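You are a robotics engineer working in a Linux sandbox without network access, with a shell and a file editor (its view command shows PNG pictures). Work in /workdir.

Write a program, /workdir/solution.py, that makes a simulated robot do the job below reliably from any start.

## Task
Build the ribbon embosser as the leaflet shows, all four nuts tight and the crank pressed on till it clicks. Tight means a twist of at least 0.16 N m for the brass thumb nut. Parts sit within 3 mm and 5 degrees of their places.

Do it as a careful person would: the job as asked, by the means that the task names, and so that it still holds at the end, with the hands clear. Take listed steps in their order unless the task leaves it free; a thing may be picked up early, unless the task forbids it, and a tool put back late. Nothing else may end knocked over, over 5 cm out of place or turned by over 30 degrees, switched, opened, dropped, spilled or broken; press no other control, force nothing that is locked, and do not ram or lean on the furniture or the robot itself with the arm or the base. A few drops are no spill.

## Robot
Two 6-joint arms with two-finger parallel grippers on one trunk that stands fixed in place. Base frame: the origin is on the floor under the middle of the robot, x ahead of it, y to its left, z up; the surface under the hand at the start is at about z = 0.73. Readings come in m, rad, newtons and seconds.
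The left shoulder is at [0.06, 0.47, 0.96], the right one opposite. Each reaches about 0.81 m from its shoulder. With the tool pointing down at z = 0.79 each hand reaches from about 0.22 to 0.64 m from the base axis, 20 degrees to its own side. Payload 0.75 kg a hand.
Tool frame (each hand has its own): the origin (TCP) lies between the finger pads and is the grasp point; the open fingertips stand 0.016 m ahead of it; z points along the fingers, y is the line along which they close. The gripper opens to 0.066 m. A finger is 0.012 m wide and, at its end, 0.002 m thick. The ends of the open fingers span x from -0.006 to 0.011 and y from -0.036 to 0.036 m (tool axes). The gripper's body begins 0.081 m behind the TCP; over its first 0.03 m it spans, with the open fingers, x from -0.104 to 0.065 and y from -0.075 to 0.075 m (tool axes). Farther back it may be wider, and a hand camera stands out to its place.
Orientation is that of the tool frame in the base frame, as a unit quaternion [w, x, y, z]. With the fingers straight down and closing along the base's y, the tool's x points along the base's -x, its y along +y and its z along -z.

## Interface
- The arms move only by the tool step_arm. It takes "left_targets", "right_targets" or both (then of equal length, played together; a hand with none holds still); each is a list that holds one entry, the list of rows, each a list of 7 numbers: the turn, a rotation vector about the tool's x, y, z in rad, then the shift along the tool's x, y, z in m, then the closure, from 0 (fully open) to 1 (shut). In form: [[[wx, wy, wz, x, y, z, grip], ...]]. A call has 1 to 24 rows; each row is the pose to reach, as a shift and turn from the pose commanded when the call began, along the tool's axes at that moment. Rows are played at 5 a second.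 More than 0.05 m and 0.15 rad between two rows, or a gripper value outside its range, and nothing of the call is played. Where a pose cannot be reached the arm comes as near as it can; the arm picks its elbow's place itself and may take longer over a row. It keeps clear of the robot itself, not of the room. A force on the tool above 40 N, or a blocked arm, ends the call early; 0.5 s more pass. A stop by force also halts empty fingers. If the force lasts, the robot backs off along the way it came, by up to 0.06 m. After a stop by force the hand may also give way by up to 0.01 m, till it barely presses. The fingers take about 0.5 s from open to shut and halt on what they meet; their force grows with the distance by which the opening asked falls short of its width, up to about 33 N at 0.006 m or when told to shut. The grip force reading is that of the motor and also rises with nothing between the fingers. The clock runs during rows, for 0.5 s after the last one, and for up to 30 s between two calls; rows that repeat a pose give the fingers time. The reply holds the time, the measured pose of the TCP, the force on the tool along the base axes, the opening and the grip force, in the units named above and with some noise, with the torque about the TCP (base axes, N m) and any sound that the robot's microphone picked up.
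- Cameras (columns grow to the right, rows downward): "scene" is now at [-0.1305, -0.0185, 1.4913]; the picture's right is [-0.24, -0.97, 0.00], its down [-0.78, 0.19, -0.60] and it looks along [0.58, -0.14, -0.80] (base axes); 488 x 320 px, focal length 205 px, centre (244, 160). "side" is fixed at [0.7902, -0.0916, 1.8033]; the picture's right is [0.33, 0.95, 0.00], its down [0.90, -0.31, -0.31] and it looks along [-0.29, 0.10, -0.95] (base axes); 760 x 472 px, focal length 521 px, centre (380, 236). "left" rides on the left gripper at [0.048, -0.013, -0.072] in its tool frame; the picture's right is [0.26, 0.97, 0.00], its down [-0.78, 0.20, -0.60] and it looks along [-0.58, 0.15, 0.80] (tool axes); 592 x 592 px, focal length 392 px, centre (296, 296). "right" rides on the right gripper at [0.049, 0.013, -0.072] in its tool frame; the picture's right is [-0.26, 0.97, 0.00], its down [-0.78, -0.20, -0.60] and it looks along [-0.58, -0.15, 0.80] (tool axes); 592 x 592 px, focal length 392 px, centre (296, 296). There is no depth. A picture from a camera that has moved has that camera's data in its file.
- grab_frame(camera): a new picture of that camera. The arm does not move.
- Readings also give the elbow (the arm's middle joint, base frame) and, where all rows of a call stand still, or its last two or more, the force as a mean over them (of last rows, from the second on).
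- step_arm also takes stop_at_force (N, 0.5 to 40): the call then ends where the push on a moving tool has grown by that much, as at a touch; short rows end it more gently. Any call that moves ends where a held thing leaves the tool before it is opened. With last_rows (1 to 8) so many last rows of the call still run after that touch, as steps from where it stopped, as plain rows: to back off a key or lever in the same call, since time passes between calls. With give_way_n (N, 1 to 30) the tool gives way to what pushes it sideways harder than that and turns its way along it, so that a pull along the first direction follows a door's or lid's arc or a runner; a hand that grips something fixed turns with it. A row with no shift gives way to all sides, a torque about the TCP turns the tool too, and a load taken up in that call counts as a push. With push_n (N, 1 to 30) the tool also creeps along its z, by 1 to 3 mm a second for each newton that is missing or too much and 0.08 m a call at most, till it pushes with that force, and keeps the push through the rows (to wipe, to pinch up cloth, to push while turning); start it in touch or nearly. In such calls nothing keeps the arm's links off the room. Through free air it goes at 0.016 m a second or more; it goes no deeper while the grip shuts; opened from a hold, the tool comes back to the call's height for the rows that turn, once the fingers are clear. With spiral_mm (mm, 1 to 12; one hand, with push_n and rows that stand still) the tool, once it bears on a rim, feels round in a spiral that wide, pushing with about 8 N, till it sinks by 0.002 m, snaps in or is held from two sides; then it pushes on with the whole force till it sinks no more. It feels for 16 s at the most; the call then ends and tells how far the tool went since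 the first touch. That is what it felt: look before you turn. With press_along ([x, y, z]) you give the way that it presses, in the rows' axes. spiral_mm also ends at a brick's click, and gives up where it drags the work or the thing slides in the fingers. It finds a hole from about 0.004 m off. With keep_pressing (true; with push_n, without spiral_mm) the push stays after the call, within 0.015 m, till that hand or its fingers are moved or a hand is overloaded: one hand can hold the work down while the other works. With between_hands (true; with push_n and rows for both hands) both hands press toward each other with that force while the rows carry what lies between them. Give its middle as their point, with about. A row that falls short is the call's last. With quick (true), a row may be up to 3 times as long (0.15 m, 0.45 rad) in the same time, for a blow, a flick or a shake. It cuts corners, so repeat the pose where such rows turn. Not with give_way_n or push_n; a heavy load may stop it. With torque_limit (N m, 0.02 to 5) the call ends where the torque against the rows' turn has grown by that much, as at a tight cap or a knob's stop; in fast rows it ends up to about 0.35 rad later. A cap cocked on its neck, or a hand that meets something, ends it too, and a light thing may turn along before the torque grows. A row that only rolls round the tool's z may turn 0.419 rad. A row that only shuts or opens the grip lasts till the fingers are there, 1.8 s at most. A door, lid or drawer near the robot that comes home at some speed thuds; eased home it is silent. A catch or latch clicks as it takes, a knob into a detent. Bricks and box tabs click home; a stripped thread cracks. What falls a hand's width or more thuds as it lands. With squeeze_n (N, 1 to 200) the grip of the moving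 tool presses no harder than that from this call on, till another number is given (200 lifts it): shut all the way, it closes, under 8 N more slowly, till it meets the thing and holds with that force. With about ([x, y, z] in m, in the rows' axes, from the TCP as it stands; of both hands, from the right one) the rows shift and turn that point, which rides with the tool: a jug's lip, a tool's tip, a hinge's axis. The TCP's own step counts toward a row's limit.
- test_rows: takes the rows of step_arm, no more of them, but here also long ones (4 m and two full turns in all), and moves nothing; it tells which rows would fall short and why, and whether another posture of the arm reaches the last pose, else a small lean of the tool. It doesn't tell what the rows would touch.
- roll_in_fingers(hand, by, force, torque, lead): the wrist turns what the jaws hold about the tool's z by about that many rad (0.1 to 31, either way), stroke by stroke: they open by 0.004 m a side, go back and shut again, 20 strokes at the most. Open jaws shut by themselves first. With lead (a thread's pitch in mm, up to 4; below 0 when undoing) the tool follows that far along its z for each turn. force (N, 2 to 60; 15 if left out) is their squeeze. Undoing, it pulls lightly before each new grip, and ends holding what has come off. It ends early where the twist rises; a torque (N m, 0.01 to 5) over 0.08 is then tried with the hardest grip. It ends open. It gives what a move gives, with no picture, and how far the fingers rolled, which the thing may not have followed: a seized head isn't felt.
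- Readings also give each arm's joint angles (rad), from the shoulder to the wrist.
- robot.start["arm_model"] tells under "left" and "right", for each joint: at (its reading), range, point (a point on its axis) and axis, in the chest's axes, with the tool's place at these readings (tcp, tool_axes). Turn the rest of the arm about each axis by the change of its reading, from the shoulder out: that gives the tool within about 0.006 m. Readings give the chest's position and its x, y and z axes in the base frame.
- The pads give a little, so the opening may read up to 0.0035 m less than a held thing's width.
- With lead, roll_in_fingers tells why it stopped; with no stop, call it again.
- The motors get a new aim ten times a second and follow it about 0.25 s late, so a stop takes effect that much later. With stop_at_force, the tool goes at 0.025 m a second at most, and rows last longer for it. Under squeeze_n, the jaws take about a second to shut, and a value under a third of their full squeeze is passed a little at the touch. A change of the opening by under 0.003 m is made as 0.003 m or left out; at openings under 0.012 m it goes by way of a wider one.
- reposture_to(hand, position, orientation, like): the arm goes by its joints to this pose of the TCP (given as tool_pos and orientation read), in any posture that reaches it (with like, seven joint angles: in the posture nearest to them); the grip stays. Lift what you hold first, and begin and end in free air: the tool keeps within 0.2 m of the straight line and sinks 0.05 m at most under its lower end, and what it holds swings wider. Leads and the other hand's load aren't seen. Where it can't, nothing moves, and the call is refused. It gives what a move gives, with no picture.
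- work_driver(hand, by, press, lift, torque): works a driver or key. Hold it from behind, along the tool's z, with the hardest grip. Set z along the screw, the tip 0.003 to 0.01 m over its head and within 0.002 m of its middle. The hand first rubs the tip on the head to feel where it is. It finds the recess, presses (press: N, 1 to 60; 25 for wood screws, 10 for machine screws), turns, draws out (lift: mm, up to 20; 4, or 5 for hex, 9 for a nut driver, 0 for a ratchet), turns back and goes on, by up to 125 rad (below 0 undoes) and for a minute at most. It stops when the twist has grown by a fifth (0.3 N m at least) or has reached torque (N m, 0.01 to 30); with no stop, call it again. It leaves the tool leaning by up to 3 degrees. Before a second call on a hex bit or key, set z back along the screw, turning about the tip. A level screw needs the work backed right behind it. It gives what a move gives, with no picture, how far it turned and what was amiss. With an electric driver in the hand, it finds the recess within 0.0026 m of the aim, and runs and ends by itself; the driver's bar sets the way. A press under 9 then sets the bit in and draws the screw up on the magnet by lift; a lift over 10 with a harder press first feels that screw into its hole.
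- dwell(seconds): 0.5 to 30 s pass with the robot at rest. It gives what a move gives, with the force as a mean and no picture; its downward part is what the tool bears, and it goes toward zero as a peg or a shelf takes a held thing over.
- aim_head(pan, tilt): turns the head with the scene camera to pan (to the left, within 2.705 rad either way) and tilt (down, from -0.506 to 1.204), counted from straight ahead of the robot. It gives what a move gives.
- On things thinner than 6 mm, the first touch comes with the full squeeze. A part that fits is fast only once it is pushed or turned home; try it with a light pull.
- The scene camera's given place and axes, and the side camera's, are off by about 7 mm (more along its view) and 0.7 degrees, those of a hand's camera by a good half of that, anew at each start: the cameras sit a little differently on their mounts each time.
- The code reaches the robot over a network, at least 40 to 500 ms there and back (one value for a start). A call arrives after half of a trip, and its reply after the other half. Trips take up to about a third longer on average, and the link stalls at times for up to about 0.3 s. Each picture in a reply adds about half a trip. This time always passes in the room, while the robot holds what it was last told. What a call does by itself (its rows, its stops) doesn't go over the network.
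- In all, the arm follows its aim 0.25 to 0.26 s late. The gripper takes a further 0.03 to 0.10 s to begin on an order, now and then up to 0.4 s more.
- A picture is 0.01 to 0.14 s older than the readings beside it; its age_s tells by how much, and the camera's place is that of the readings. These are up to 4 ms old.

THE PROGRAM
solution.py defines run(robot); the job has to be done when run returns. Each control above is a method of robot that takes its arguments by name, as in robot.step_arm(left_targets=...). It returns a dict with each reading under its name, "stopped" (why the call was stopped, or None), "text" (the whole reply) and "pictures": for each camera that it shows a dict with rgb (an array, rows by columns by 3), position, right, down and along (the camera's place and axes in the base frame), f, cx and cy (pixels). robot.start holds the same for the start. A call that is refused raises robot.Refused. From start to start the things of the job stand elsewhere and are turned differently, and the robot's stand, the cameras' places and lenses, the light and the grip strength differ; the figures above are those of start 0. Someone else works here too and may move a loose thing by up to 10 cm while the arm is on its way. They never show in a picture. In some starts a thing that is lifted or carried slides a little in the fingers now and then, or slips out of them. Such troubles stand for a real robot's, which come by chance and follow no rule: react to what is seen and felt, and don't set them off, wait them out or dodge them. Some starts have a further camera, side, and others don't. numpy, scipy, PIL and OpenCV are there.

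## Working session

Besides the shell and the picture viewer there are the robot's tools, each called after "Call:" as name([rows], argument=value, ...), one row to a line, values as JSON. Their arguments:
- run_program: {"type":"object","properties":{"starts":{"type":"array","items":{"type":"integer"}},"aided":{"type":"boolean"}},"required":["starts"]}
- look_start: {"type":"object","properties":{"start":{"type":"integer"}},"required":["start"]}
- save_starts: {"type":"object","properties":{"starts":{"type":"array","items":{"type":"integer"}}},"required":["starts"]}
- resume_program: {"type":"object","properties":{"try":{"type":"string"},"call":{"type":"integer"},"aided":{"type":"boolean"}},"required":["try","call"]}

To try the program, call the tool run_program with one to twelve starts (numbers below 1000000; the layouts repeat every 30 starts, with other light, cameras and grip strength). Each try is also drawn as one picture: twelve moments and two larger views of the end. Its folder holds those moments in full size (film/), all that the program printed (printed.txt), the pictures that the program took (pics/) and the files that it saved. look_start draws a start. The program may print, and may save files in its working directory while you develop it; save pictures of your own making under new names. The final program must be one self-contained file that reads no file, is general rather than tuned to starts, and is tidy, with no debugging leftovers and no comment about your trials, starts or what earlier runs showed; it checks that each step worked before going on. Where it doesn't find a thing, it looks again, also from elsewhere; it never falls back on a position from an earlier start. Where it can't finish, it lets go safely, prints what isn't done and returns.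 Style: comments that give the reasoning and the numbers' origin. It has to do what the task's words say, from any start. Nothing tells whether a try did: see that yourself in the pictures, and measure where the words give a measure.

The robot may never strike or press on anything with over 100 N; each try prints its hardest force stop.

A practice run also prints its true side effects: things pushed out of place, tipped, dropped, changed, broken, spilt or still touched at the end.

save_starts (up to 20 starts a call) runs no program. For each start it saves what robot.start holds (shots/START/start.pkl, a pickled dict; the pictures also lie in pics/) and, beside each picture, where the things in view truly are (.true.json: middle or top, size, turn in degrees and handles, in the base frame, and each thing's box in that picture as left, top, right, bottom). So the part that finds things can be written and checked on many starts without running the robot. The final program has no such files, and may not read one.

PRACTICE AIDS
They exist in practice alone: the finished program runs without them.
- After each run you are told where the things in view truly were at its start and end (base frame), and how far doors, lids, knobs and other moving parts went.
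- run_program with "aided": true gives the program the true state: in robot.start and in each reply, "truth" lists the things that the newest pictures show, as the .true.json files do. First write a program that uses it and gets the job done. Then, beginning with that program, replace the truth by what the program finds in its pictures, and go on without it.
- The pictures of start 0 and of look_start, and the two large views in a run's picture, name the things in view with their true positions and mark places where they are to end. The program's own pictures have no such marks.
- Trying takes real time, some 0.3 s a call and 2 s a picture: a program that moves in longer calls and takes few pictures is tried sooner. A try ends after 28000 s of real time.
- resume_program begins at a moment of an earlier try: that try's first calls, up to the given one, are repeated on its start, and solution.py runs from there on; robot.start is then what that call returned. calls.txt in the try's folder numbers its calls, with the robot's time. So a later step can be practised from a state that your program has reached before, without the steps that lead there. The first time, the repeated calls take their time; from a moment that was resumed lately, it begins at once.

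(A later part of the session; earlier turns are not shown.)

```bash
cd /workdir && cat src/k_handling.py src/l_seats.py
```

```text
# ---------------------------------------------------------------- taking and leaving parts

class Handler(Surveyor):
    def refit(self, view, thing, shift, angle):
        """Corrects the pose of a lying thing from a close picture."""
        prior = lying_prior(self.frame, thing.kind, thing.pose, shift, angle)
        fit = find(view, thing.kind.solid, thing.pose, prior, self.neighbours(thing))
        if fit.score < 0.27:
            raise Trouble("the %s is no longer where it was" % thing.kind.name)
        thing.pose = fit.pose

    def check_hold(self, arm, view, doubts=(((1.5, 0.4, 1.5), 0.4), ((3, 0.6, 3), (2, 8, 1.5))), others=()):
        """Corrects the held part's pose in the hand. False if too little of it is in sight for that.

        It may have slid, or swung round the closing line: doubts gives the mm and degrees to expect
        in each case. A swing is hard to see from some sides, so it is believed only if it fits clearly better.
        """
        thing, in_hand = arm.held
        solid, tips = Solid.joined([(thing.kind.solid, pose(-TIP) @ in_hand)]), arm.pose @ pose(TIP)
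        thing.pose = arm.pose @ in_hand
        fits = [find(view, solid, tips, spread(np.eye(4), np.array(shift) * MM, np.array(angle) * DEG),
                     [*self.neighbours(thing), *others]) for shift, angle in doubts]
        fit = fits[1] if fits[1].score > 1.15 * fits[0].score else fits[0]
        in_sight = fit.count >= 40
        if (in_sight and fit.score < 0.27) or arm.width < EMPTY:
            raise Trouble("the %s isn't seen in the fingers" % thing.kind.name)
        if in_sight:
            thing.pose = fit.pose @ pose(-TIP) @ in_hand
            arm.held = thing, inv(arm.pose) @ thing.pose
        return in_sight

    def take(self, arm, thing, number, symmetry):
        kind = thing.kind
        grip, width = kind.grips[number, symmetry], kind.widths[number]
        thing.setbacks[number] += 0.3
        self.park(self.other(arm))
        arm.opening = widest_opening(self.relief([thing]), thing.pose @ grip, width)
        self.travel(arm, arm.joints(thing.pose @ grip @ pose(-APPROACH * Z)))
        for back, shift, angle in ((25 * MM, 4 * MM, 6 * DEG), (10 * MM, 1.5 * MM, 2 * DEG)):
            self.refit(arm.look(), thing, shift, angle)
            arm.follow((arm.line(thing.pose @ grip @ pose(-back * Z)), SLOW))
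        arm.reach(thing.pose @ grip)
        # Shutting centres the part between the fingers and turns it parallel to them.
        off = to_twist(inv(arm.pose) @ thing.pose @ grip) * [1, 1, 0, 1, 0, 1]
        arm.held, arm.taken_at = (thing, from_twist(off) @ inv(grip)), arm.pose
        arm.grip(0)
        if not max(width - 5 * MM, EMPTY) < arm.width < width + 2.5 * MM:
            raise Trouble("the fingers didn't shut on the %s as they should" % kind.name)
        arm.follow((arm.line(pose(lift_off(kind, thing.pose, way=thing.way_out).way) @ arm.pose), GENTLE * 1.5), free=False)
        if thing.way_out is not None:
            arm.taken_at, thing.way_out = None, None
        self.check_hold(arm, arm.look())

    def bring(self, arm, T, step=GENTLE * 1.5, free=True):
        """Moves the held part straight to a pose. Returns what is still missing to there."""
        arm.follow((arm.line(T @ inv(arm.held[1])), step), free=free)
        return T[:3, 3] - (arm.pose @ arm.held[1])[:3, 3]

    def let_go(self, arm):
        thing, in_hand = arm.held
        thing.pose = arm.pose @ in_hand
        arm.grip(widest_opening(self.relief(), arm.pose, arm.width + 1 * MM))
        arm.held = None
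        arm.draw_back()

    def set_down(self, arm, T):
        thing = arm.held[0]
        self.check_hold(arm, arm.look())
        self.bring(arm, pose(5 * MM * Z) @ T)
        self.bring(arm, pose(-2 * MM * Z) @ T, GENTLE, free=False)
        self.let_go(arm)
        thing.pose, thing.setbacks = T, 0 * thing.setbacks

    def put_back(self, arm):
        """Returns what the hand holds to where it was taken, a place that is sure to suit the grip."""
        thing = arm.held[0]
        if arm.taken_at is None:        # it came out of its seat
            relief = self.relief()
            station, T = destination(arm, relief, stopovers(self.frame, relief, thing))
            if station is None:
                raise Trouble("there is no place to put the %s down" % thing.kind.name)
            arm.taken_at = T @ inv(arm.held[1])
        if apart(arm.pose, arm.taken_at)[0] > 30 * MM:
            self.travel(arm, arm.joints(pose(lift_off(thing.kind, thing.pose).way) @ arm.taken_at))
        arm.follow((arm.line(arm.taken_at), GENTLE), free=False)
        self.let_go(arm)

    def choose(self, kind, goals):
        """The loose part of a kind that is easiest to bring to one of the goals, and the first move for it."""
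        plans = []
        for detours in (False, True):
            for thing in [t for t in self.loose(kind) if t.way_out is not None] or self.loose(kind):
                # One that leans on the mat's edge sits askew in the fingers, so it is laid flat first.
                relief, direct = self.relief([thing]), not at_edge(self.frame, kind, thing.pose)
                stops = stopovers(self.frame, relief, thing) if detours else ()
                cost, move = plan(self.arms, relief, thing, goals, stops, direct)
                if move is not None:
                    plans.append((cost, thing, *move))
            if plans and min(p[0] for p in plans) < STOPOVER_COST + 0.5:
                break
        if not plans:
            raise Trouble("no %s is to be had" % kind.name)
        return min(plans, key=lambda p: p[0])[1:]

    def fetch(self, kind, goals):
        """Brings a part before one of the goals: (the arm that holds it, that goal, its pose there)."""
        for _ in range(5):
            thing, arm, number, symmetry, station = self.choose(kind, goals)
            self.busy_with = thing
            self.take(arm, thing, number, symmetry)
            station, T = destination(arm, self.relief(), goals if station in goals else [station])
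            if station is None:
                raise Trouble("the %s sits too far askew in the fingers" % kind.name)
            self.travel(arm, arm.joints(pose(station.way) @ T @ inv(arm.held[1])))
            if station in goals:
                return arm, station, T
            self.set_down(arm, T)
        raise Trouble("the %s gets no nearer to its seat" % kind.name)

    def empty_hands(self):
        """After a mishap: puts back what is held, and gets both hands out of the way."""
        for arm in self.arms:
            if arm.held:
                arm.grip(0)
            if arm.held and arm.width < EMPTY:
                arm.held[0].pose, arm.held = arm.pose @ arm.held[1], None
            elif arm.held:
                self.put_back(arm)
            elif arm.opening == 0 and arm.width > EMPTY:        # shut on a part that is in the frame
                arm.grip(min(arm.width + GAPS[1], FULL_OPENING))
                arm.draw_back()
        for arm in self.arms:
            self.park(arm)


# ---------------------------------------------------------------- seating parts

HOVER = 14 * MM         # a part is lined up this far short of its seat's mouth
POKES = np.array([(0, 0), (0, 0), (0, 0), (1, 0), (-1, 0), (0, 1), (0, -1), (0, 0), (1, 1), (-1, -1), (1, -1), (-1, 1)]) * 1.1 * MM


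class Seat:
    """Where a part belongs in the frame.

    It comes in along -axis and meets the mouth depth mm before it is home. Where the fingers can't
    follow it so far, it is let go one of the drops short of home, or turned: see releases, which
    are (drop in mm, turn, cost).
    """

    def __init__(self, kind, name, place, depth, drops=(0,), releases=(), axis=Z, axes=None, slack=0):
        self.kind, self.name, self.pose = kind, name, pose(np.array(place) * MM, axes)
        self.depth, self.axis, self.slack = depth * MM, axis, slack * DEG
        self.releases = [*((drop, np.eye(4), drop / 25) for drop in drops), *releases]

    def takes(self, T):
        """Whether a part at that pose in the frame is home: the task's 3 mm and 5 degrees, and less along the way in."""
        own_axis = self.axis @ self.pose[:3, :3]
        centre = own_axis * (self.kind.middle @ own_axis)
        off, lean = apply(T, centre) - apply(self.pose, centre), np.linalg.norm(swing(T[:3, :3] @ own_axis, self.axis))
        return abs(off @ self.axis) < 2.2 * MM and np.linalg.norm(off) < 3 * MM and lean < 5 * DEG

    def stations(self, frame):
        axis = frame[:3, :3] @ self.axis
        return [Station(pose(drop * MM * axis) @ frame @ self.pose @ twist, (self.depth + HOVER - drop * MM) * axis,
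                        cost, drop * MM, self.slack) for drop, twist, cost in self.releases]


def table_tilts(outward):
    """Leaning by these angles, a foot finds its socket corner first, and the fingers have room at the end of their reach."""
    return [(4.5, turn(x * DEG * X) @ turn(outward * 6 * DEG * Y), abs(x) / 25) for x in (-6, 6, -11, 11, -16, 16)]


RAIL = np.array([0, -36, 43]) * MM          # on the outer face of a feed table's right rail
RAIL_TOUCHES = np.array([turn(-pitch * DEG * X, RAIL) @ tool         # shut fingertips against that face
                         for pitch, x, angle in itertools.product(range(16, 41, 6), (-22, -14, 0, 14, 22), range(-36, 37, 3))
                         for tool, *_ in pinches(RAIL / MM + x * X, Z, 0, Y, [angle], -4.9 * abs(np.sin(angle * DEG)))])
SIDES = (("left", POST_Y), ("right", -POST_Y))
SEATS = [*(Seat(WHITE, side + " white bearing", (0, y, SLOT_FLOOR), 83, (0, 10, 20)) for side, y in SIDES),
         Seat(PLAIN, "black roller", (0, 0, 38.5), 74, (0, 3)),
         *(Seat(BLACK, side + " black bearing", (0, y, 38.8), 69, (0, 8, 16)) for side, y in SIDES),
         Seat(BRASS, "brass roller", (0, 0, 72.4), 40, (0, 3)),
         *(Seat(BLUE, side + " blue bearing", (0, y, 72.8), 35, (0, 5, 10, 16)) for side, y in SIDES),
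         *(Seat(SPRING, side + " spring", (0, y, 87), 21) for side, y in SIDES),
         *(Seat(BAR, side + " bridge bar", (0, y, POST_TOP), 23.3, (0, 6)) for side, y in SIDES),
         *(Seat(NUT, "%s %s nut" % (end, side), (x, y, 119), 12.1, (4.5,)) for side, y in SIDES
           for end, x in (("far", STUD_X), ("near", -STUD_X))),
         *(Seat(TRAY, end + " feed table", (i * SOCKET_X, 0, SOCKET_FLOOR), 11.5, (), table_tilts(i), slack=2)
           for end, i in (("far", 1), ("near", -1))),
         Seat(CRANK, "crank", (0, -98.4, 72.4), 18.3, (), [(1, turn(-a * DEG * Y), a / 200) for a in range(50, 141, 10)],
              -Y, turn(90 * DEG * Y)[:3, :3])]


class Fitter(Handler):
    """In these methods home is the part's pose in the frame, and heights count from there along the seat's axis."""

    def line_up(self, arm, seat, home, height):
        """Brings the held part to that height, and returns the frame as seen from there."""
        view = arm.look()
        self.check_hold(arm, view)
        frame = self.frame_as_seen(arm, view, seat.pose[:3, 3] + seat.depth * seat.axis)
        self.bring(arm, frame @ pose(height * seat.axis) @ home)
        return frame

    def enter(self, arm, seat, home):
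        """Gets the held part into the mouth of its seat. Returns the frame as seen from there.

        Each move ends up to a millimetre or so aside, which is about what the chamfers forgive. So
        the part is tried lightly, lest it turn in the fingers, and if it lands on the rim, anew.
        """
        across = np.array([X, np.cross(seat.axis, X)])
        self.line_up(arm, seat, home, seat.depth + 9 * MM)
        for aside in POKES:
            frame = self.line_up(arm, seat, home, seat.depth + 5 * MM)
            axis, mouth = frame[:3, :3] @ seat.axis, frame @ pose(aside @ across + seat.depth * seat.axis) @ home
            for _ in range(3):
                if np.linalg.norm(np.cross(self.bring(arm, pose(3 * MM * axis) @ mouth, GENTLE), axis)) < 0.7 * MM:
                    break
            self.bring(arm, pose(-4.5 * MM * axis) @ mouth, GENTLE, free=False)
            for force in (2.5, 5, None):
                if (mouth - arm.pose @ arm.held[1])[:3, 3] @ axis > 3.3 * MM:
                    return frame
                if force:
                    arm.press(arm.pose, -force * axis)
            self.bring(arm, pose(11 * MM * axis) @ mouth, free=False)
        raise Trouble("the %s doesn't go in" % seat.name)

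    def insert(self, arm, seat, home, drop):
        """Slides the held part into its seat, till it is drop short of home."""
        end = drop if drop else -2 * MM
        frame = self.enter(arm, seat, home)
        for height in [*np.arange(seat.depth - 28 * MM, end + 5 * MM, -20 * MM), end]:
            self.bring(arm, frame @ pose(height * seat.axis) @ home, GENTLE, free=False)

    def watch(self, watcher, arm, seat):
        """Corrects the held part's pose by the other hand's picture. Returns its pose in the frame."""
        view = watcher.look()
        view.camera = self.frame @ inv(self.frame_as_seen(watcher, view, seat.pose[:3, 3])) @ view.camera
        if not self.check_hold(arm, view, ((1.2, 1.2), (2, (3, 7, 3))), arm.solids()[1:2]):
            raise Trouble("the %s isn't seen from the other side" % seat.kind.name)
        return inv(self.frame) @ arm.held[0].pose

    def plant(self, arm, seat, home, drop):
        """Sets a feed table's foot into its socket, watched by the other hand, for the plate hides the foot.

        The leaning foot comes down off centre, so that its lowest corner is sure to get in, and
        then slides into that corner of the socket.
        """
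        watcher, thing = self.other(arm), arm.held[0]
        self.check_hold(arm, arm.look())
        self.look_at(watcher, apply(self.frame, seat.pose[:3, 3] + 30 * MM * Z), 0.16, 50 * DEG, 0, alone=False,
                     shown=apply(self.frame @ pose(seat.depth * Z) @ home, thing.kind.points[::3]))
        lean = home[:3, 2] * [1, 1, 0]
        corner, touch = np.sign(lean), seat.depth + np.abs(lean) @ [10 * MM, 15 * MM, 0]
        goal = home

        def move(aside, height):
            self.bring(arm, self.frame @ pose(aside * MM * corner + height * Z) @ goal, GENTLE, free=height > touch)

        for away in (1.2, 2.0, 0.5, 2.8, 1.2):
            for height in (touch + 6 * MM, touch + 3 * MM):
                # Turning the hand costs reach, so the part keeps what it is turned amiss, up to the slack.
                amiss = to_twist(inv(home) @ self.watch(watcher, arm, seat))[:3]
                goal = home @ turn(np.clip(amiss, -seat.slack / 2, seat.slack / 2))
                move(-away, height)
            move(-away, touch - 3.5 * MM)
            move(0.3, seat.depth - 3 * MM)
            move(-0.5, drop - 0.5 * MM)
            off = self.watch(watcher, arm, seat)[:3, 3] - home[:3, 3]
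            if off[2] < touch - 6.8 * MM and np.abs(off[:2]).max() < 3 * MM:        # no rim is under the foot
                break
            move(0, touch + 7 * MM)
        else:
            raise Trouble("the %s doesn't go in" % seat.name)
        # From 8 degrees on it may stay wedged, so the loosened lower finger tips it back, on a lever of 45 mm.
        toward_hand = -home[1, 2] * np.sign(arm.pose[1, 2])
        if toward_hand > 8 * DEG:
            arm.grip(arm.width + 5 * MM)
            arm.follow((arm.line(pose((2 * MM + 45 * MM * (toward_hand - 6 * DEG)) * Z) @ arm.pose), GENTLE), free=False)

    def rock(self, thing, seat):
        """Frees a feed table that has wedged leaning in its socket. Returns the arm that did so.

        Shut fingers push the lower rail from the side, or the higher from above; part of the way will do.
        """
        relief, options = self.relief([thing]), []
        for arm, symmetry in itertools.product(self.arms, TRAY.symmetries):
            now, freed = thing.pose @ symmetry, between(thing.pose, self.frame @ seat.pose, 0.6) @ symmetry
            end, start = np.array([(0, 2, 0), (0, -6, 0)] if now[2, 1] > 0 else [(0, 12, 5), (0, 12, 15)]) * MM
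            station = Station(freed @ pose(end), apply(now, RAIL + start) - apply(freed, RAIL + end))
            costs = reach_costs(arm, RAIL_TOUCHES, station)
            for tool, cost in zip(station.pose @ RAIL_TOUCHES[costs < np.inf], costs[costs < np.inf]):
                options.append((cost + squeeze_costs(relief, tool[None], 0, station)[0], arm, tool, pose(station.way) @ tool))
        cost, arm, tool, before = min(options, key=lambda option: option[0], default=(np.inf, None, None, None))
        if not np.isfinite(cost):
            raise Trouble("the %s leans out of reach" % seat.name)
        arm.opening = 0
        self.travel(arm, arm.joints(before))
        arm.reach(before)
        arm.follow((arm.line(tool), GENTLE), free=False)
        arm.follow((arm.line(before, tool), SLOW))
        return arm

    def push_home(self, arm, seat, home):
        """Pushes the held part onto a tight peg, harder step by step, till it is home."""
        self.line_up(arm, seat, home, seat.depth + 6 * MM)
        frame = self.line_up(arm, seat, home, seat.depth)
        axis, goal = frame[:3, :3] @ seat.axis, frame @ home @ inv(arm.held[1])
        self.bring(arm, frame @ pose(9 * MM * seat.axis) @ home, GENTLE, free=False)
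        for force in (4, 8, 11, 14, 17, 20, 23, 26):
            height = (arm.pose[:3, 3] - goal[:3, 3]) @ axis
            if height < -0.7 * MM:
                break
            arm.press(pose(height * axis) @ goal, -force * axis)
        arm.press(arm.pose, 0 * axis)

    def sight_in_seat(self, arm, view, thing, seat, highest):
        """The fit of a part somewhere on its way into a seat; its pose is given in the frame."""
        frame = self.frame_as_seen(arm, view, seat.pose[:3, 3])
        others, angles = self.neighbours(thing, frame), np.array([2, 8 if seat.kind is CRANK else 2, 2]) * DEG
        guesses = [frame @ pose(height * seat.axis) @ seat.pose for height in np.arange(0, highest + 1 * MM, 4 * MM)]
        if seat.kind is TRAY:       # or leaning as far as the socket lets it
            guesses += [frame @ seat.pose @ from_twist(np.array([x * DEG, y * DEG, 0, 0, 0, 3 * MM]))
                        for x, y in itertools.product((-15, -8, 0, 8, 15), (-6, 0, 6))]
        fit = max((find(view, thing.kind.solid, T, spread(T, 1.5 * MM, angles, frame[:3, :3]), others) for T in guesses),
                  key=lambda fit: (fit.score - 0.2) * np.sqrt(fit.count))
        fit.pose = inv(frame) @ fit.pose
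        return fit

    def inspect(self, arm, thing, seat, highest):
        """Looks for a part in its seat, up to some height, from several sides if need be.

        Returns its pose in the frame, or None. The frame's own edges make an empty seat score up to 0.44.
        """
        best = None
        for heading in (None, 0, 0.7, -0.7):
            thing.pose = self.frame @ seat.pose
            view = arm.look() if heading is None else self.look_at(arm, thing.middle, 0.15, 45 * DEG, heading)
            fit = self.sight_in_seat(arm, view, thing, seat, highest)
            if fit.score > 0.47 and fit.count > 60:
                if seat.takes(fit.pose):
                    return fit.pose
                best = fit if best is None or fit.score > best.score else best
        return best and best.pose
```

```bash
cd /workdir && cat src/m_nuts.py src/n_crank.py src/z_run.py; cat dev/hooks.py dev/tail_f.py
```

```text
# ---------------------------------------------------------------- the nuts
# Few studs can be reached with the hand upright, so the whole hand swings round the stud, stroke
# by stroke, leaning as much as it must.

PITCH, THREAD = 1 * MM, 6.3 * MM        # a nut slides down its stud till it is this far over the bar
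# N m. The task asks for 0.16 and the mean of two readings is good to 0.02; the fingers slip at about 0.3.
TIGHT, TIGHT_ENOUGH = 0.24, 0.19
STROKE_STEP, STROKE_OPENING = 7.5 * DEG, 36 * MM        # a step is just short of the largest turn of a row
STROKE_GRIPS = [grip for grip, *_ in pinches((0, 0, 8.5), Y, 25, -Z, range(0, 61, 10), 2.5)]


def best_stroke(arms, relief, place):
    """The arm, and its tool poses step by step, for the best clockwise stroke round a nut at that place."""
    options, points = [], finger_points(STROKE_OPENING)
    for arm, grip in itertools.product(arms, STROKE_GRIPS):
        tools = place @ spins(2, -np.arange(70) * STROKE_STEP) @ grip
        q = arm.joints(tools)
        pace = np.abs(np.diff(q, axis=0, prepend=q[:1])).max(1) / STROKE_STEP        # of the fastest joint
        costs = np.maximum(strain(q), strain(arm.joints(pose(THREAD * Z) @ tools))) + 0.1 * pace
        costs[(pace > 3) | ~relief.clear(tools, points, 0)] = np.inf
        ends = np.where(strain(arm.joints(tools @ pose(-APPROACH * Z))) < np.inf, 0, np.inf)
        for steps in range(6, 23, 2):                   # as many as one call has rows for
            total = np.lib.stride_tricks.sliding_window_view(costs, steps + 1).mean(1) + ends[:-steps] + ends[steps:]
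            k = total.argmin()
            options.append((total[k] + 14 / steps + 0.8 * (1 + grip[2, 2]), arm, tools[k:k + steps + 1]))
    cost, arm, tools = min(options, key=lambda option: option[0])
    if not np.isfinite(cost):
        raise Trouble("neither hand can turn that nut")
    return arm, tools


def twist(arm):
    """The torque on a nut between the fingers, as the wrist's roll feels it: that joint has hardly any friction."""
    along = arm.pose[:3, 2]
    return arm.reply[arm.side + "_wrist_torque"] @ along / along[2]


class NutRunner(Fitter):
    def gauge(self, arm, thing, seat, height):
        """Sees how high a nut that is on its stud, at about that height, stands over the bar, and its shift from home."""
        view = arm.look()
        frame = self.frame_as_seen(arm, view, seat.pose[:3, 3])
        guess = frame @ pose(height * Z) @ seat.pose
        fit = find(view, NUT.solid, guess, spread(guess, np.array([0.5, 0.5, 2]) * MM, 0.5 * DEG), self.neighbours(thing, frame))
        if fit.score < 0.25:
            raise Trouble("the %s isn't seen on its stud" % seat.name)
        return (inv(frame @ seat.pose) @ fit.pose)[2, 3], fit.pose[:3, 3] - (self.frame @ seat.pose)[:3, 3]

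    @staticmethod
    def tighten(arm, path):
        """Makes a stroke bit by bit, and ends it once the nut is tight. Returns the highest twist felt."""
        arm.grip(0)
        highest = 0.0
        for bit in path.reshape(-1, 2, 6):
            arm.follow((bit, FAST), free=False)
            felt = twist(arm)
            if felt > max(highest, TIGHT_ENOUGH):
                arm.grip(0)
                felt = (felt + twist(arm)) / 2
            highest = max(highest, felt)
            if highest > TIGHT:
                break
        return highest

    def screw_down(self, thing, seat):
        """Turns a nut down its thread, with a look after every few strokes, till it is tight on the bar."""
        height = (apply(inv(self.frame), thing.middle) - apply(seat.pose, NUT.middle))[2]
        thing.seat, reached, hard_strokes = seat.pose, 0.0, 0
        arm, tools = best_stroke(self.arms, self.relief([thing]), self.frame @ seat.pose)
        descent = PITCH * (len(tools) - 1) * STROKE_STEP / (2 * np.pi)

        def done():
            return reached > (TIGHT if hard_strokes < 3 else TIGHT_ENOUGH)

        for _ in range(9):
            if apart(arm.pose, tools[0])[0] > 20 * MM or arm.adrift:
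                self.park(self.other(arm))
                arm.opening = STROKE_OPENING
                self.travel(arm, arm.joints(pose(height * Z) @ tools[0] @ pose(-APPROACH * Z)))
                arm.follow((arm.line(pose(height * Z) @ tools[0] @ pose(-15 * MM * Z)), SLOW))
            height, shift = self.gauge(arm, thing, seat, height)
            if height > 1.2 * MM:
                reached, hard_strokes = 0.0, 0
            if done():
                arm.draw_back()
                return
            arm.reach(pose(shift) @ tools[0])
            try:
                for _ in range(int(np.ceil(2.4 * MM / descent))):
                    # The hand bears down a little, and more on a nut that has yet to reach the thread.
                    path = arm.joints(pose(shift - (1.5 * MM + max(height - THREAD, 0)) * Z) @ tools[1:])
                    if height > 0.3 * MM:
                        arm.opening = 0
                        arm.follow((path, FAST), free=False, wait=1)
                    else:
                        felt = self.tighten(arm, path)
                        reached, hard_strokes = max(reached, felt), hard_strokes + (felt > 0.1)
                        arm.grip(STROKE_OPENING)
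                    sunk = np.clip(height + 0.3 * MM, 0, descent)
                    height, shift, arm.opening = height - sunk, shift - sunk * Z, STROKE_OPENING
                    back = arm.joints(pose(shift) @ tools)
                    arm.follow((back[max(np.abs(back - arm.q).sum(1).argmin() - 1, 0)::-1], FAST), wait=1)
                    if done():
                        break
            except Stopped:             # the fingers have slipped off
                arm.grip(STROKE_OPENING)
                arm.draw_back()
        raise Trouble("the %s doesn't get tight" % seat.name)


# ---------------------------------------------------------------- the crank
# As it lies it can only go on with its arm about level. Its bore is loose until the click, so if it
# were let go like that it would swing and work its way off. The click takes up to 25 N, more than a grip
# holds or the soft waist joint gives, so the gripper is used as a clamp.

HANDLE, BOSS = np.array([42, -22, 0]) * MM, np.array([0, -5.4, 0]) * MM     # on the crank; the boss is behind the hub
POST_EDGE = np.array([-31, -56, 0]) * MM        # where the inner finger's face, less its taper, meets the near right post


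class Cranker(NutRunner):
    def wind_down(self, arm):
        """Takes the handle round to the bottom, letting it turn in a light grip."""
        tool, crank = arm.pose, arm.pose @ arm.held[1]
        axis, handle = self.frame[:3, 1], apply(crank, HANDLE)
        angle = np.arctan2(crank[:3, 0] @ self.frame[:3, 0], -crank[:3, 0] @ self.frame[:3, 2])
        relief, options = self.relief(), []
        for along in np.arange(-20 * DEG, angle, 10 * DEG):         # how far the hand turns with it
            tools = np.array([turn(share * angle * axis, crank[:3, 3]) @ turn(share * (along - angle) * axis, handle) @ tool
                              for share in np.linspace(0, 1, 16)[1:]])
            whole = np.r_[tools, approach(tools[-1])]
            if relief.clear(whole, finger_points(arm.width + GAPS[1]), 0).all():
                options.append((strain(arm.joints(whole)).max() + 0.8 * (1 + tools[-1, 2, 2]) - 0.2 * along, tools))
        cost, tools = min(options, key=lambda option: option[0], default=(np.inf, None))
        if not np.isfinite(cost):
            raise Trouble("the hand has no room to turn the crank down")
        arm.grip(0, squeeze=4)
        arm.follow((arm.joints(tools), SLOW), free=False)
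        arm.reach(pose(1.5 * MM * axis) @ tools[-1])
        arm.held = arm.held[0], inv(arm.pose) @ turn(angle * axis, crank[:3, 3]) @ crank

    def clamping_pose(self, arm, frame, boss):
        """The hand's pose for pinching the crank's boss and the near post together, and the width of that pinch.

        The closing line is slewed by 15 degrees, so that the outer finger reaches the hub's axis while
        the inner one stays short of the bearing. The fingers pass under the bar and over the feed table.
        """
        slew, corner, options = turn(15 * DEG * Z), boss + [-2 * MM, 0, 1 * MM], []        # the fingertip's upper corner leads
        width = (POST_EDGE - corner) @ slew[:3, 1]
        for lean in np.arange(45, 66, 5) * DEG:
            tool = (frame @ pose(corner) @ slew @ turn(-lean * Y) @ DOWN @ turn(np.pi * Z)
                    @ pose(-TIP - [4.9 * MM, width / 2, 0]))
            options.append((strain(arm.joints(approach(tool))).max() + abs(lean - 55 * DEG), tool))
        cost, tool = min(options, key=lambda option: option[0])
        if not np.isfinite(cost):
            raise Trouble("the %s hand can't reach round the crank" % arm.side)
        return tool, width

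    def press_on(self, arm, thing, seat):
        """Squeezes the hanging crank onto its shaft till it clicks, the arm helping if need be."""
        inward = self.frame[:3, 1]
        for _ in range(3):
            if arm.clicked:
                break
            view = self.look_at(arm, thing.middle, 0.14, 45 * DEG, 20 * DEG)
            fit = self.sight_in_seat(arm, view, thing, seat, 12 * MM)
            if fit.score < 0.3:
                raise Trouble("the crank isn't seen on its shaft")
            thing.pose = self.frame @ fit.pose
            tool, width = self.clamping_pose(arm, self.frame_as_seen(arm, view, seat.pose[:3, 3]), apply(fit.pose, BOSS))
            too_wide = width > FULL_OPENING - 4 * MM
            if too_wide:                # it is first nudged along with the back of the inner finger
                tool = tool @ pose((FULL_OPENING + 12 * MM) * Y)
            self.travel(arm, arm.joints(tool @ pose(-APPROACH * Z)))
            arm.follow((arm.line(tool @ pose(-30 * MM * Z)), SLOW))
            arm.reach(tool)
            if too_wide:
                arm.follow((arm.line(pose((width - 48 * MM) * inward) @ tool), GENTLE), free=False)
            else:
                arm.grip(0)
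                for force in (0, 5, 10):        # more, and the robot takes its arm for blocked
                    if not arm.clicked:
                        arm.press(arm.pose, force * inward)
                arm.press(arm.pose, 0 * inward)
                arm.grip(FULL_OPENING)
            arm.reach(tool)
            arm.draw_back()
        if not arm.clicked:
            raise Trouble("the crank doesn't click")


# ---------------------------------------------------------------- the job

ATTEMPTS = 7


class Builder(Cranker):
    def put_in(self, seat):
        """Fetches a part and lets go of it in its seat. Returns the arm that sees it best, and how high it may have stuck."""
        arm, station, T = self.fetch(seat.kind, seat.stations(self.frame))
        home = pose(-station.drop * seat.axis) @ inv(self.frame) @ T
        self.arms[1].clicked = False
        try:
            if seat.kind is SPRING:
                self.push_home(arm, seat, home)
            elif seat.kind is TRAY:
                self.plant(arm, seat, home, station.drop)
            else:
                self.insert(arm, seat, home, station.drop)
            if seat.kind is CRANK:
                self.wind_down(arm)
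        except Trouble:
            if arm.width > EMPTY:       # back out, the way it came
                now, axis = arm.pose @ arm.held[1], unit(station.way)
                self.bring(arm, pose(station.way - (now - T)[:3, 3] @ axis * axis) @ now, free=False)
            raise
        self.let_go(arm)
        return self.other(arm) if seat.kind is TRAY else arm, station.drop + 8 * MM

    def finish(self, seat, arm, highest):
        """Does what is left to do for a part that is in its seat, and makes sure that it is home."""
        thing = self.busy_with
        if seat.kind is NUT:
            self.screw_down(thing, seat)
            return
        if seat.kind is CRANK:
            arm = self.arms[1]
            self.press_on(arm, thing, seat)
        T = self.inspect(arm, thing, seat, highest)
        for _ in range(3):
            if seat.kind is TRAY and T is not None and not seat.takes(T):
                thing.pose = self.frame @ T
                T = self.inspect(self.rock(thing, seat), thing, seat, highest)
        if T is None or not seat.takes(T):
            raise Trouble("the %s isn't seen home" % seat.name)
        thing.seat = seat.pose

    def recover(self, seat):
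        """After a mishap: empties the hands and finds the part again. True if it can be finished where it is."""
        self.empty_hands()
        thing, near = self.busy_with, None
        if thing is not None:
            thing.seat, thing.way_out, thing.votes, near = None, None, 0, thing.middle
            if np.linalg.norm((near - apply(self.frame, seat.pose[:3, 3]))[:2]) < 40 * MM:
                T = self.inspect(self.arms[int(seat.pose[1, 3] <= 0)], thing, seat, seat.depth)
                if T is not None:
                    thing.pose = self.frame @ T
                    if seat.takes(T) or seat.kind in (NUT, TRAY, CRANK):
                        return True
                    thing.way_out = (seat.depth + HOVER - (T - seat.pose)[:3, 3] @ seat.axis) * seat.axis
                    return False
            if thing.middle[2] > self.frame[2, 3] + thing.kind.radius:
                self.things.remove(thing)       # it has fallen
        self.busy_with = None
        self.survey(near)
        return False

    def fill(self, seat):
        """Fits one part, and starts over from what it then sees whenever something goes wrong."""
        for attempt in range(ATTEMPTS):
            try:
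                if attempt and self.recover(seat):
                    self.finish(seat, self.arms[int(seat.pose[1, 3] <= 0)], 0)
                else:
                    self.finish(seat, *self.put_in(seat))
                self.busy_with = None
                return
            except (Trouble, self.robot.Refused) as trouble:
                print("%s: %s" % (seat.name, trouble))
        raise Trouble("the %s can't be fitted" % seat.name)


def run(robot):
    builder, left = Builder(robot), list(SEATS)
    try:
        builder.get_ready()
        builder.survey()
        while left:
            builder.fill(left[0])
            del left[0]
    except (Trouble, robot.Refused) as trouble:
        print("Stopped, for %s. Not done: %s." % (trouble, ", ".join(seat.name for seat in left)))
    for _ in range(3):
        with contextlib.suppress(Trouble, robot.Refused):
            builder.empty_hands()
            break
    if not left:
        print("The embosser is built.")

# ---- development hooks
import pickle,time,sys
np.set_printoptions(precision=2,suppress=True,linewidth=200)
_LOG=open('log.txt','w');_B=[None]
def log(*a): print('%d'%CALLS[0],*a,file=_LOG,flush=True)
CALLS=[0]
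class Counting:
    def __init__(s,r): s.r=r;s.start=r.start;s.Refused=r.Refused;s.last=r.start;s.truth=r.start.get('truth')
    def __getattr__(s,n):
        f=getattr(s.r,n)
        def g(**k):
            r=f(**k);CALLS[0]+=1
            if 'clock' in r and 'left_tool_pos' in r: s.last=r
            if r.get('truth'): s.truth=r['truth']
            t=r.get('text','')
            extra=[l for l in t.split('\n') if l and "joints allow a turn" not in l and "stops so far" not in l and not l.startswith(('clock','left_','right_','chest','head','picture'))]
            if (extra or r.get('stopped')) and n!='grab_frame': log('  TEXT',n,r.get('stopped'),extra)
            return r
        return g
def snapshot(b):
    K={id(v):k for k,v in globals().items() if isinstance(v,Kind)}
    return dict(frame=b.frame,things=[dict(t.__dict__,kind=K[id(t.kind)],views=[],guesses=[]) for t in b.things],
        arms=[{k:(v if k!='held' or v is None else (b.things.index(v[0]),v[1])) for k,v in a.__dict__.items() if k not in('robot','reply','last_view')} for a in b.arms],
        sightings=[(b.arms.index(s[0]),)+s[1:] for s in b.sightings],extra={k:v for k,v in b.__dict__.items() if k not in('frame','things','arms','sightings','robot','busy_with')})
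def restore(b,d):
    b.frame=d['frame'];b.things=[];b.__dict__.update(d['extra'])
    for t in d['things']:
        k=globals()[t['kind']];n=Thing(k,None);n.__dict__.update(t,kind=k,setbacks=n.setbacks);b.things.append(n)
    for a,s in zip(b.arms,d['arms']):
        a.__dict__.update(s);a.origin=s.get('origin',a.command)
        if a.held: a.held=(b.things[a.held[0]],a.held[1])
    b.sightings=[(b.arms[s[0]],)+s[1:] for s in d['sightings']]
_look=Arm.look
def look(s):
    v=_look(s);b=_B[0]
    pickle.dump(dict(pic=dict(rgb=cv2.imencode('.png',v.rgb.astype(np.uint8))[1],f=v.f,cx=v.centre[0]+.5,cy=v.centre[1]+.5,position=v.given[:3,3],right=v.given[:3,0],down=v.given[:3,1],along=v.given[:3,2]),call=CALLS[0],side=s.side,camera=v.camera,given=v.given,q=v.q,width=s.width,tool=s.pose,truth=s.robot.truth,state=snapshot(b)),open('view%04d.pkl'%CALLS[0],'wb'))
    return v
Arm.look=look
_find=find
def find(view,solid,guess,prior,*a,**k):
    f=_find(view,solid,guess,prior,*a,**k);e=f.pose@inv(guess)
    if sys._getframe(2).f_code.co_name!='sight_in_seat' or sys._getframe(1).f_code.co_name=='frame_as_seen': log('  find %s score %.2f n %d shift %s turn %s'%(sys._getframe(1).f_code.co_name,f.score,f.count,(f.pose[:3,3]-guess[:3,3])*1e3,to_twist(e)[:3]/DEG))
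    return f
_grip=Arm.grip
def grip(s,o,**k):
    _grip(s,o,**k)
    if o==0 and sys._getframe(1).f_code.co_name!='tighten': log('  grip width %.1f force %.1f'%(s.width*1e3,s.reply[s.side+'_finger_force']),'miss',s.pose[:3,:3].T@(s.tool(s.aim)[:3,3]-s.pose[:3,3])*1e3,'lean %.0f'%(np.arccos(-s.pose[2,2])/DEG))
Arm.grip=grip
def tr(b,name):
    return [(t['centre'],t['yaw'],t['tilt']) for t in b.robot.truth if name in t['name']]
def wrench(a): return np.r_[a.reply[a.side+'_contact_force']],np.r_[a.reply[a.side+'_wrist_torque']]
_play=Arm.play;_DUMP=open('plays.pkl','wb')
def play(s,c,**k):
    r=False
    try: _play(s,c,**k);r=True
    finally: pickle.dump(dict(call=CALLS[0],side=s.side,command=s.command,aim=s.aim,q=s.q,push=s.push,wrench=np.r_[wrench(s)],width=s.width,held=s.held is not None,ok=r),_DUMP);_DUMP.flush()
    if sys._getframe(2).f_code.co_name in('screw_down','tighten','wind_down') and s.opening==0: log('   st',apply(inv(_B[0].frame)@s.pose,TIP)*1e3,'w %.1f tw %.2f d %.0f'%(s.width*1e3,twist(s),(s.command-s.q)[5]*1e3))
Arm.play=play

def wrap(cls,name,fn):
    old=getattr(cls,name)
    def new(*a,**k):
        r=old(*a,**k);fn(r,*a,**k);return r
    setattr(cls,name,new)
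def held_at(b,a):
    P=inv(b.frame)@a.pose@a.held[1];return P[:3,3]*1e3
wrap(Handler,'bring',lambda r,b,a,T,step=0,free=True: free or log('   bring',held_at(b,a),'miss',r*1e3,wrench(a)[0]))
wrap(Arm,'press',lambda r,a,T,f,*t: log('   press',np.round(f,1),'tip',apply(inv(_B[0].frame)@a.pose,TIP)*1e3,'w %.1f'%(a.width*1e3),*wrench(a)))
def _chosen(r,b,kind,goals):
    t,a,n,sy,st=r;log('PLAN',kind.name,apply(inv(b.frame),t.middle)*1e3,a.side,'grip',n,'goal %d'%goals.index(st) if st in goals else apply(inv(b.frame),st.pose[:3,3])*1e3)
wrap(Handler,'choose',_chosen)
wrap(Handler,'fetch',lambda r,b,k,g: log('FETCHED goal',g.index(r[1]),'drop',r[1].drop*1e3,'q',r[0].joints(r[2]@inv(r[0].held[1]))))
def _sis(f,b,a,v,t,seat,hi):
    home=seat.pose
    e=f.pose@inv(home);log(' HOME? %.2f n %d'%(f.score,f.count),(apply(f.pose,t.kind.middle)-apply(home,t.kind.middle))*1e3,to_twist(e)[:3]/DEG)
wrap(Fitter,"sight_in_seat",_sis)
wrap(NutRunner,'gauge',lambda r,b,*a: log(' GAUGE %.1f'%(r[0]*1e3),r[1]*1e3,[(t['centre'],t['yaw']) for t in (b.robot.truth or []) if 'nut' in t['name'] and np.linalg.norm(t['centre']-apply(b.frame,a[2].pose[:3,3]))<0.025]))
_bs=best_stroke
def best_stroke(*a):
    r=_bs(*a);log('STROKE',r[0].side,'lean %.0f arc %d'%(np.arccos(-r[1][0][2,2])/DEG,7.5*len(r[1])-7.5),r[0].joints(r[1][[0,-1]]).ravel());return r
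def _surv(r,b,near=None): log('SURVEY',len(b.things),[(t.kind.name[:7],*(apply(inv(b.frame),t.middle)*1e3).round().astype(int).tolist(),round(float(t.votes))) for t in b.loose() if near is None or np.linalg.norm((t.middle-near)[:2])<0.13])
wrap(Surveyor,'survey',_surv)
_T=Trouble.__init__
def _ti(s,m): Exception.__init__(s,m);log('TROUBLE',m)
Trouble.__init__=_ti
wrap(Fitter,'watch',lambda T,b,w,a,seat: log(' WATCH',(T[:3,3]-seat.pose[:3,3])*1e3,'lean',np.arcsin(T[:2,2])/DEG,'yaw %.1f'%(np.arcsin(T[0,1])/DEG)))
def attempt(b,seat):
    try: b.fill(seat);log('DONE',seat.name,'t %.0f'%b.robot.last['clock']);return True
    except Trouble as e:
        print('FAILED',e);log('FAILED',seat.name)
        with contextlib.suppress(Trouble,b.robot.Refused): b.empty_hands()
        b.busy_with=None
    finally: save(b,'job')
def run(robot):
    global ATTEMPTS
    ATTEMPTS=4
    b,resumed=begin(robot,Builder)
    b.get_ready();log('READY',b.frame[:3,3]*1e3,*(a.errors[:6]/DEG for a in b.arms));b.survey();save(b,'surveyed')
    fails=0
    for seat in SEATS:
        if not attempt(b,seat):
            fails+=1
            if fails>1: break
    b.empty_hands()
```

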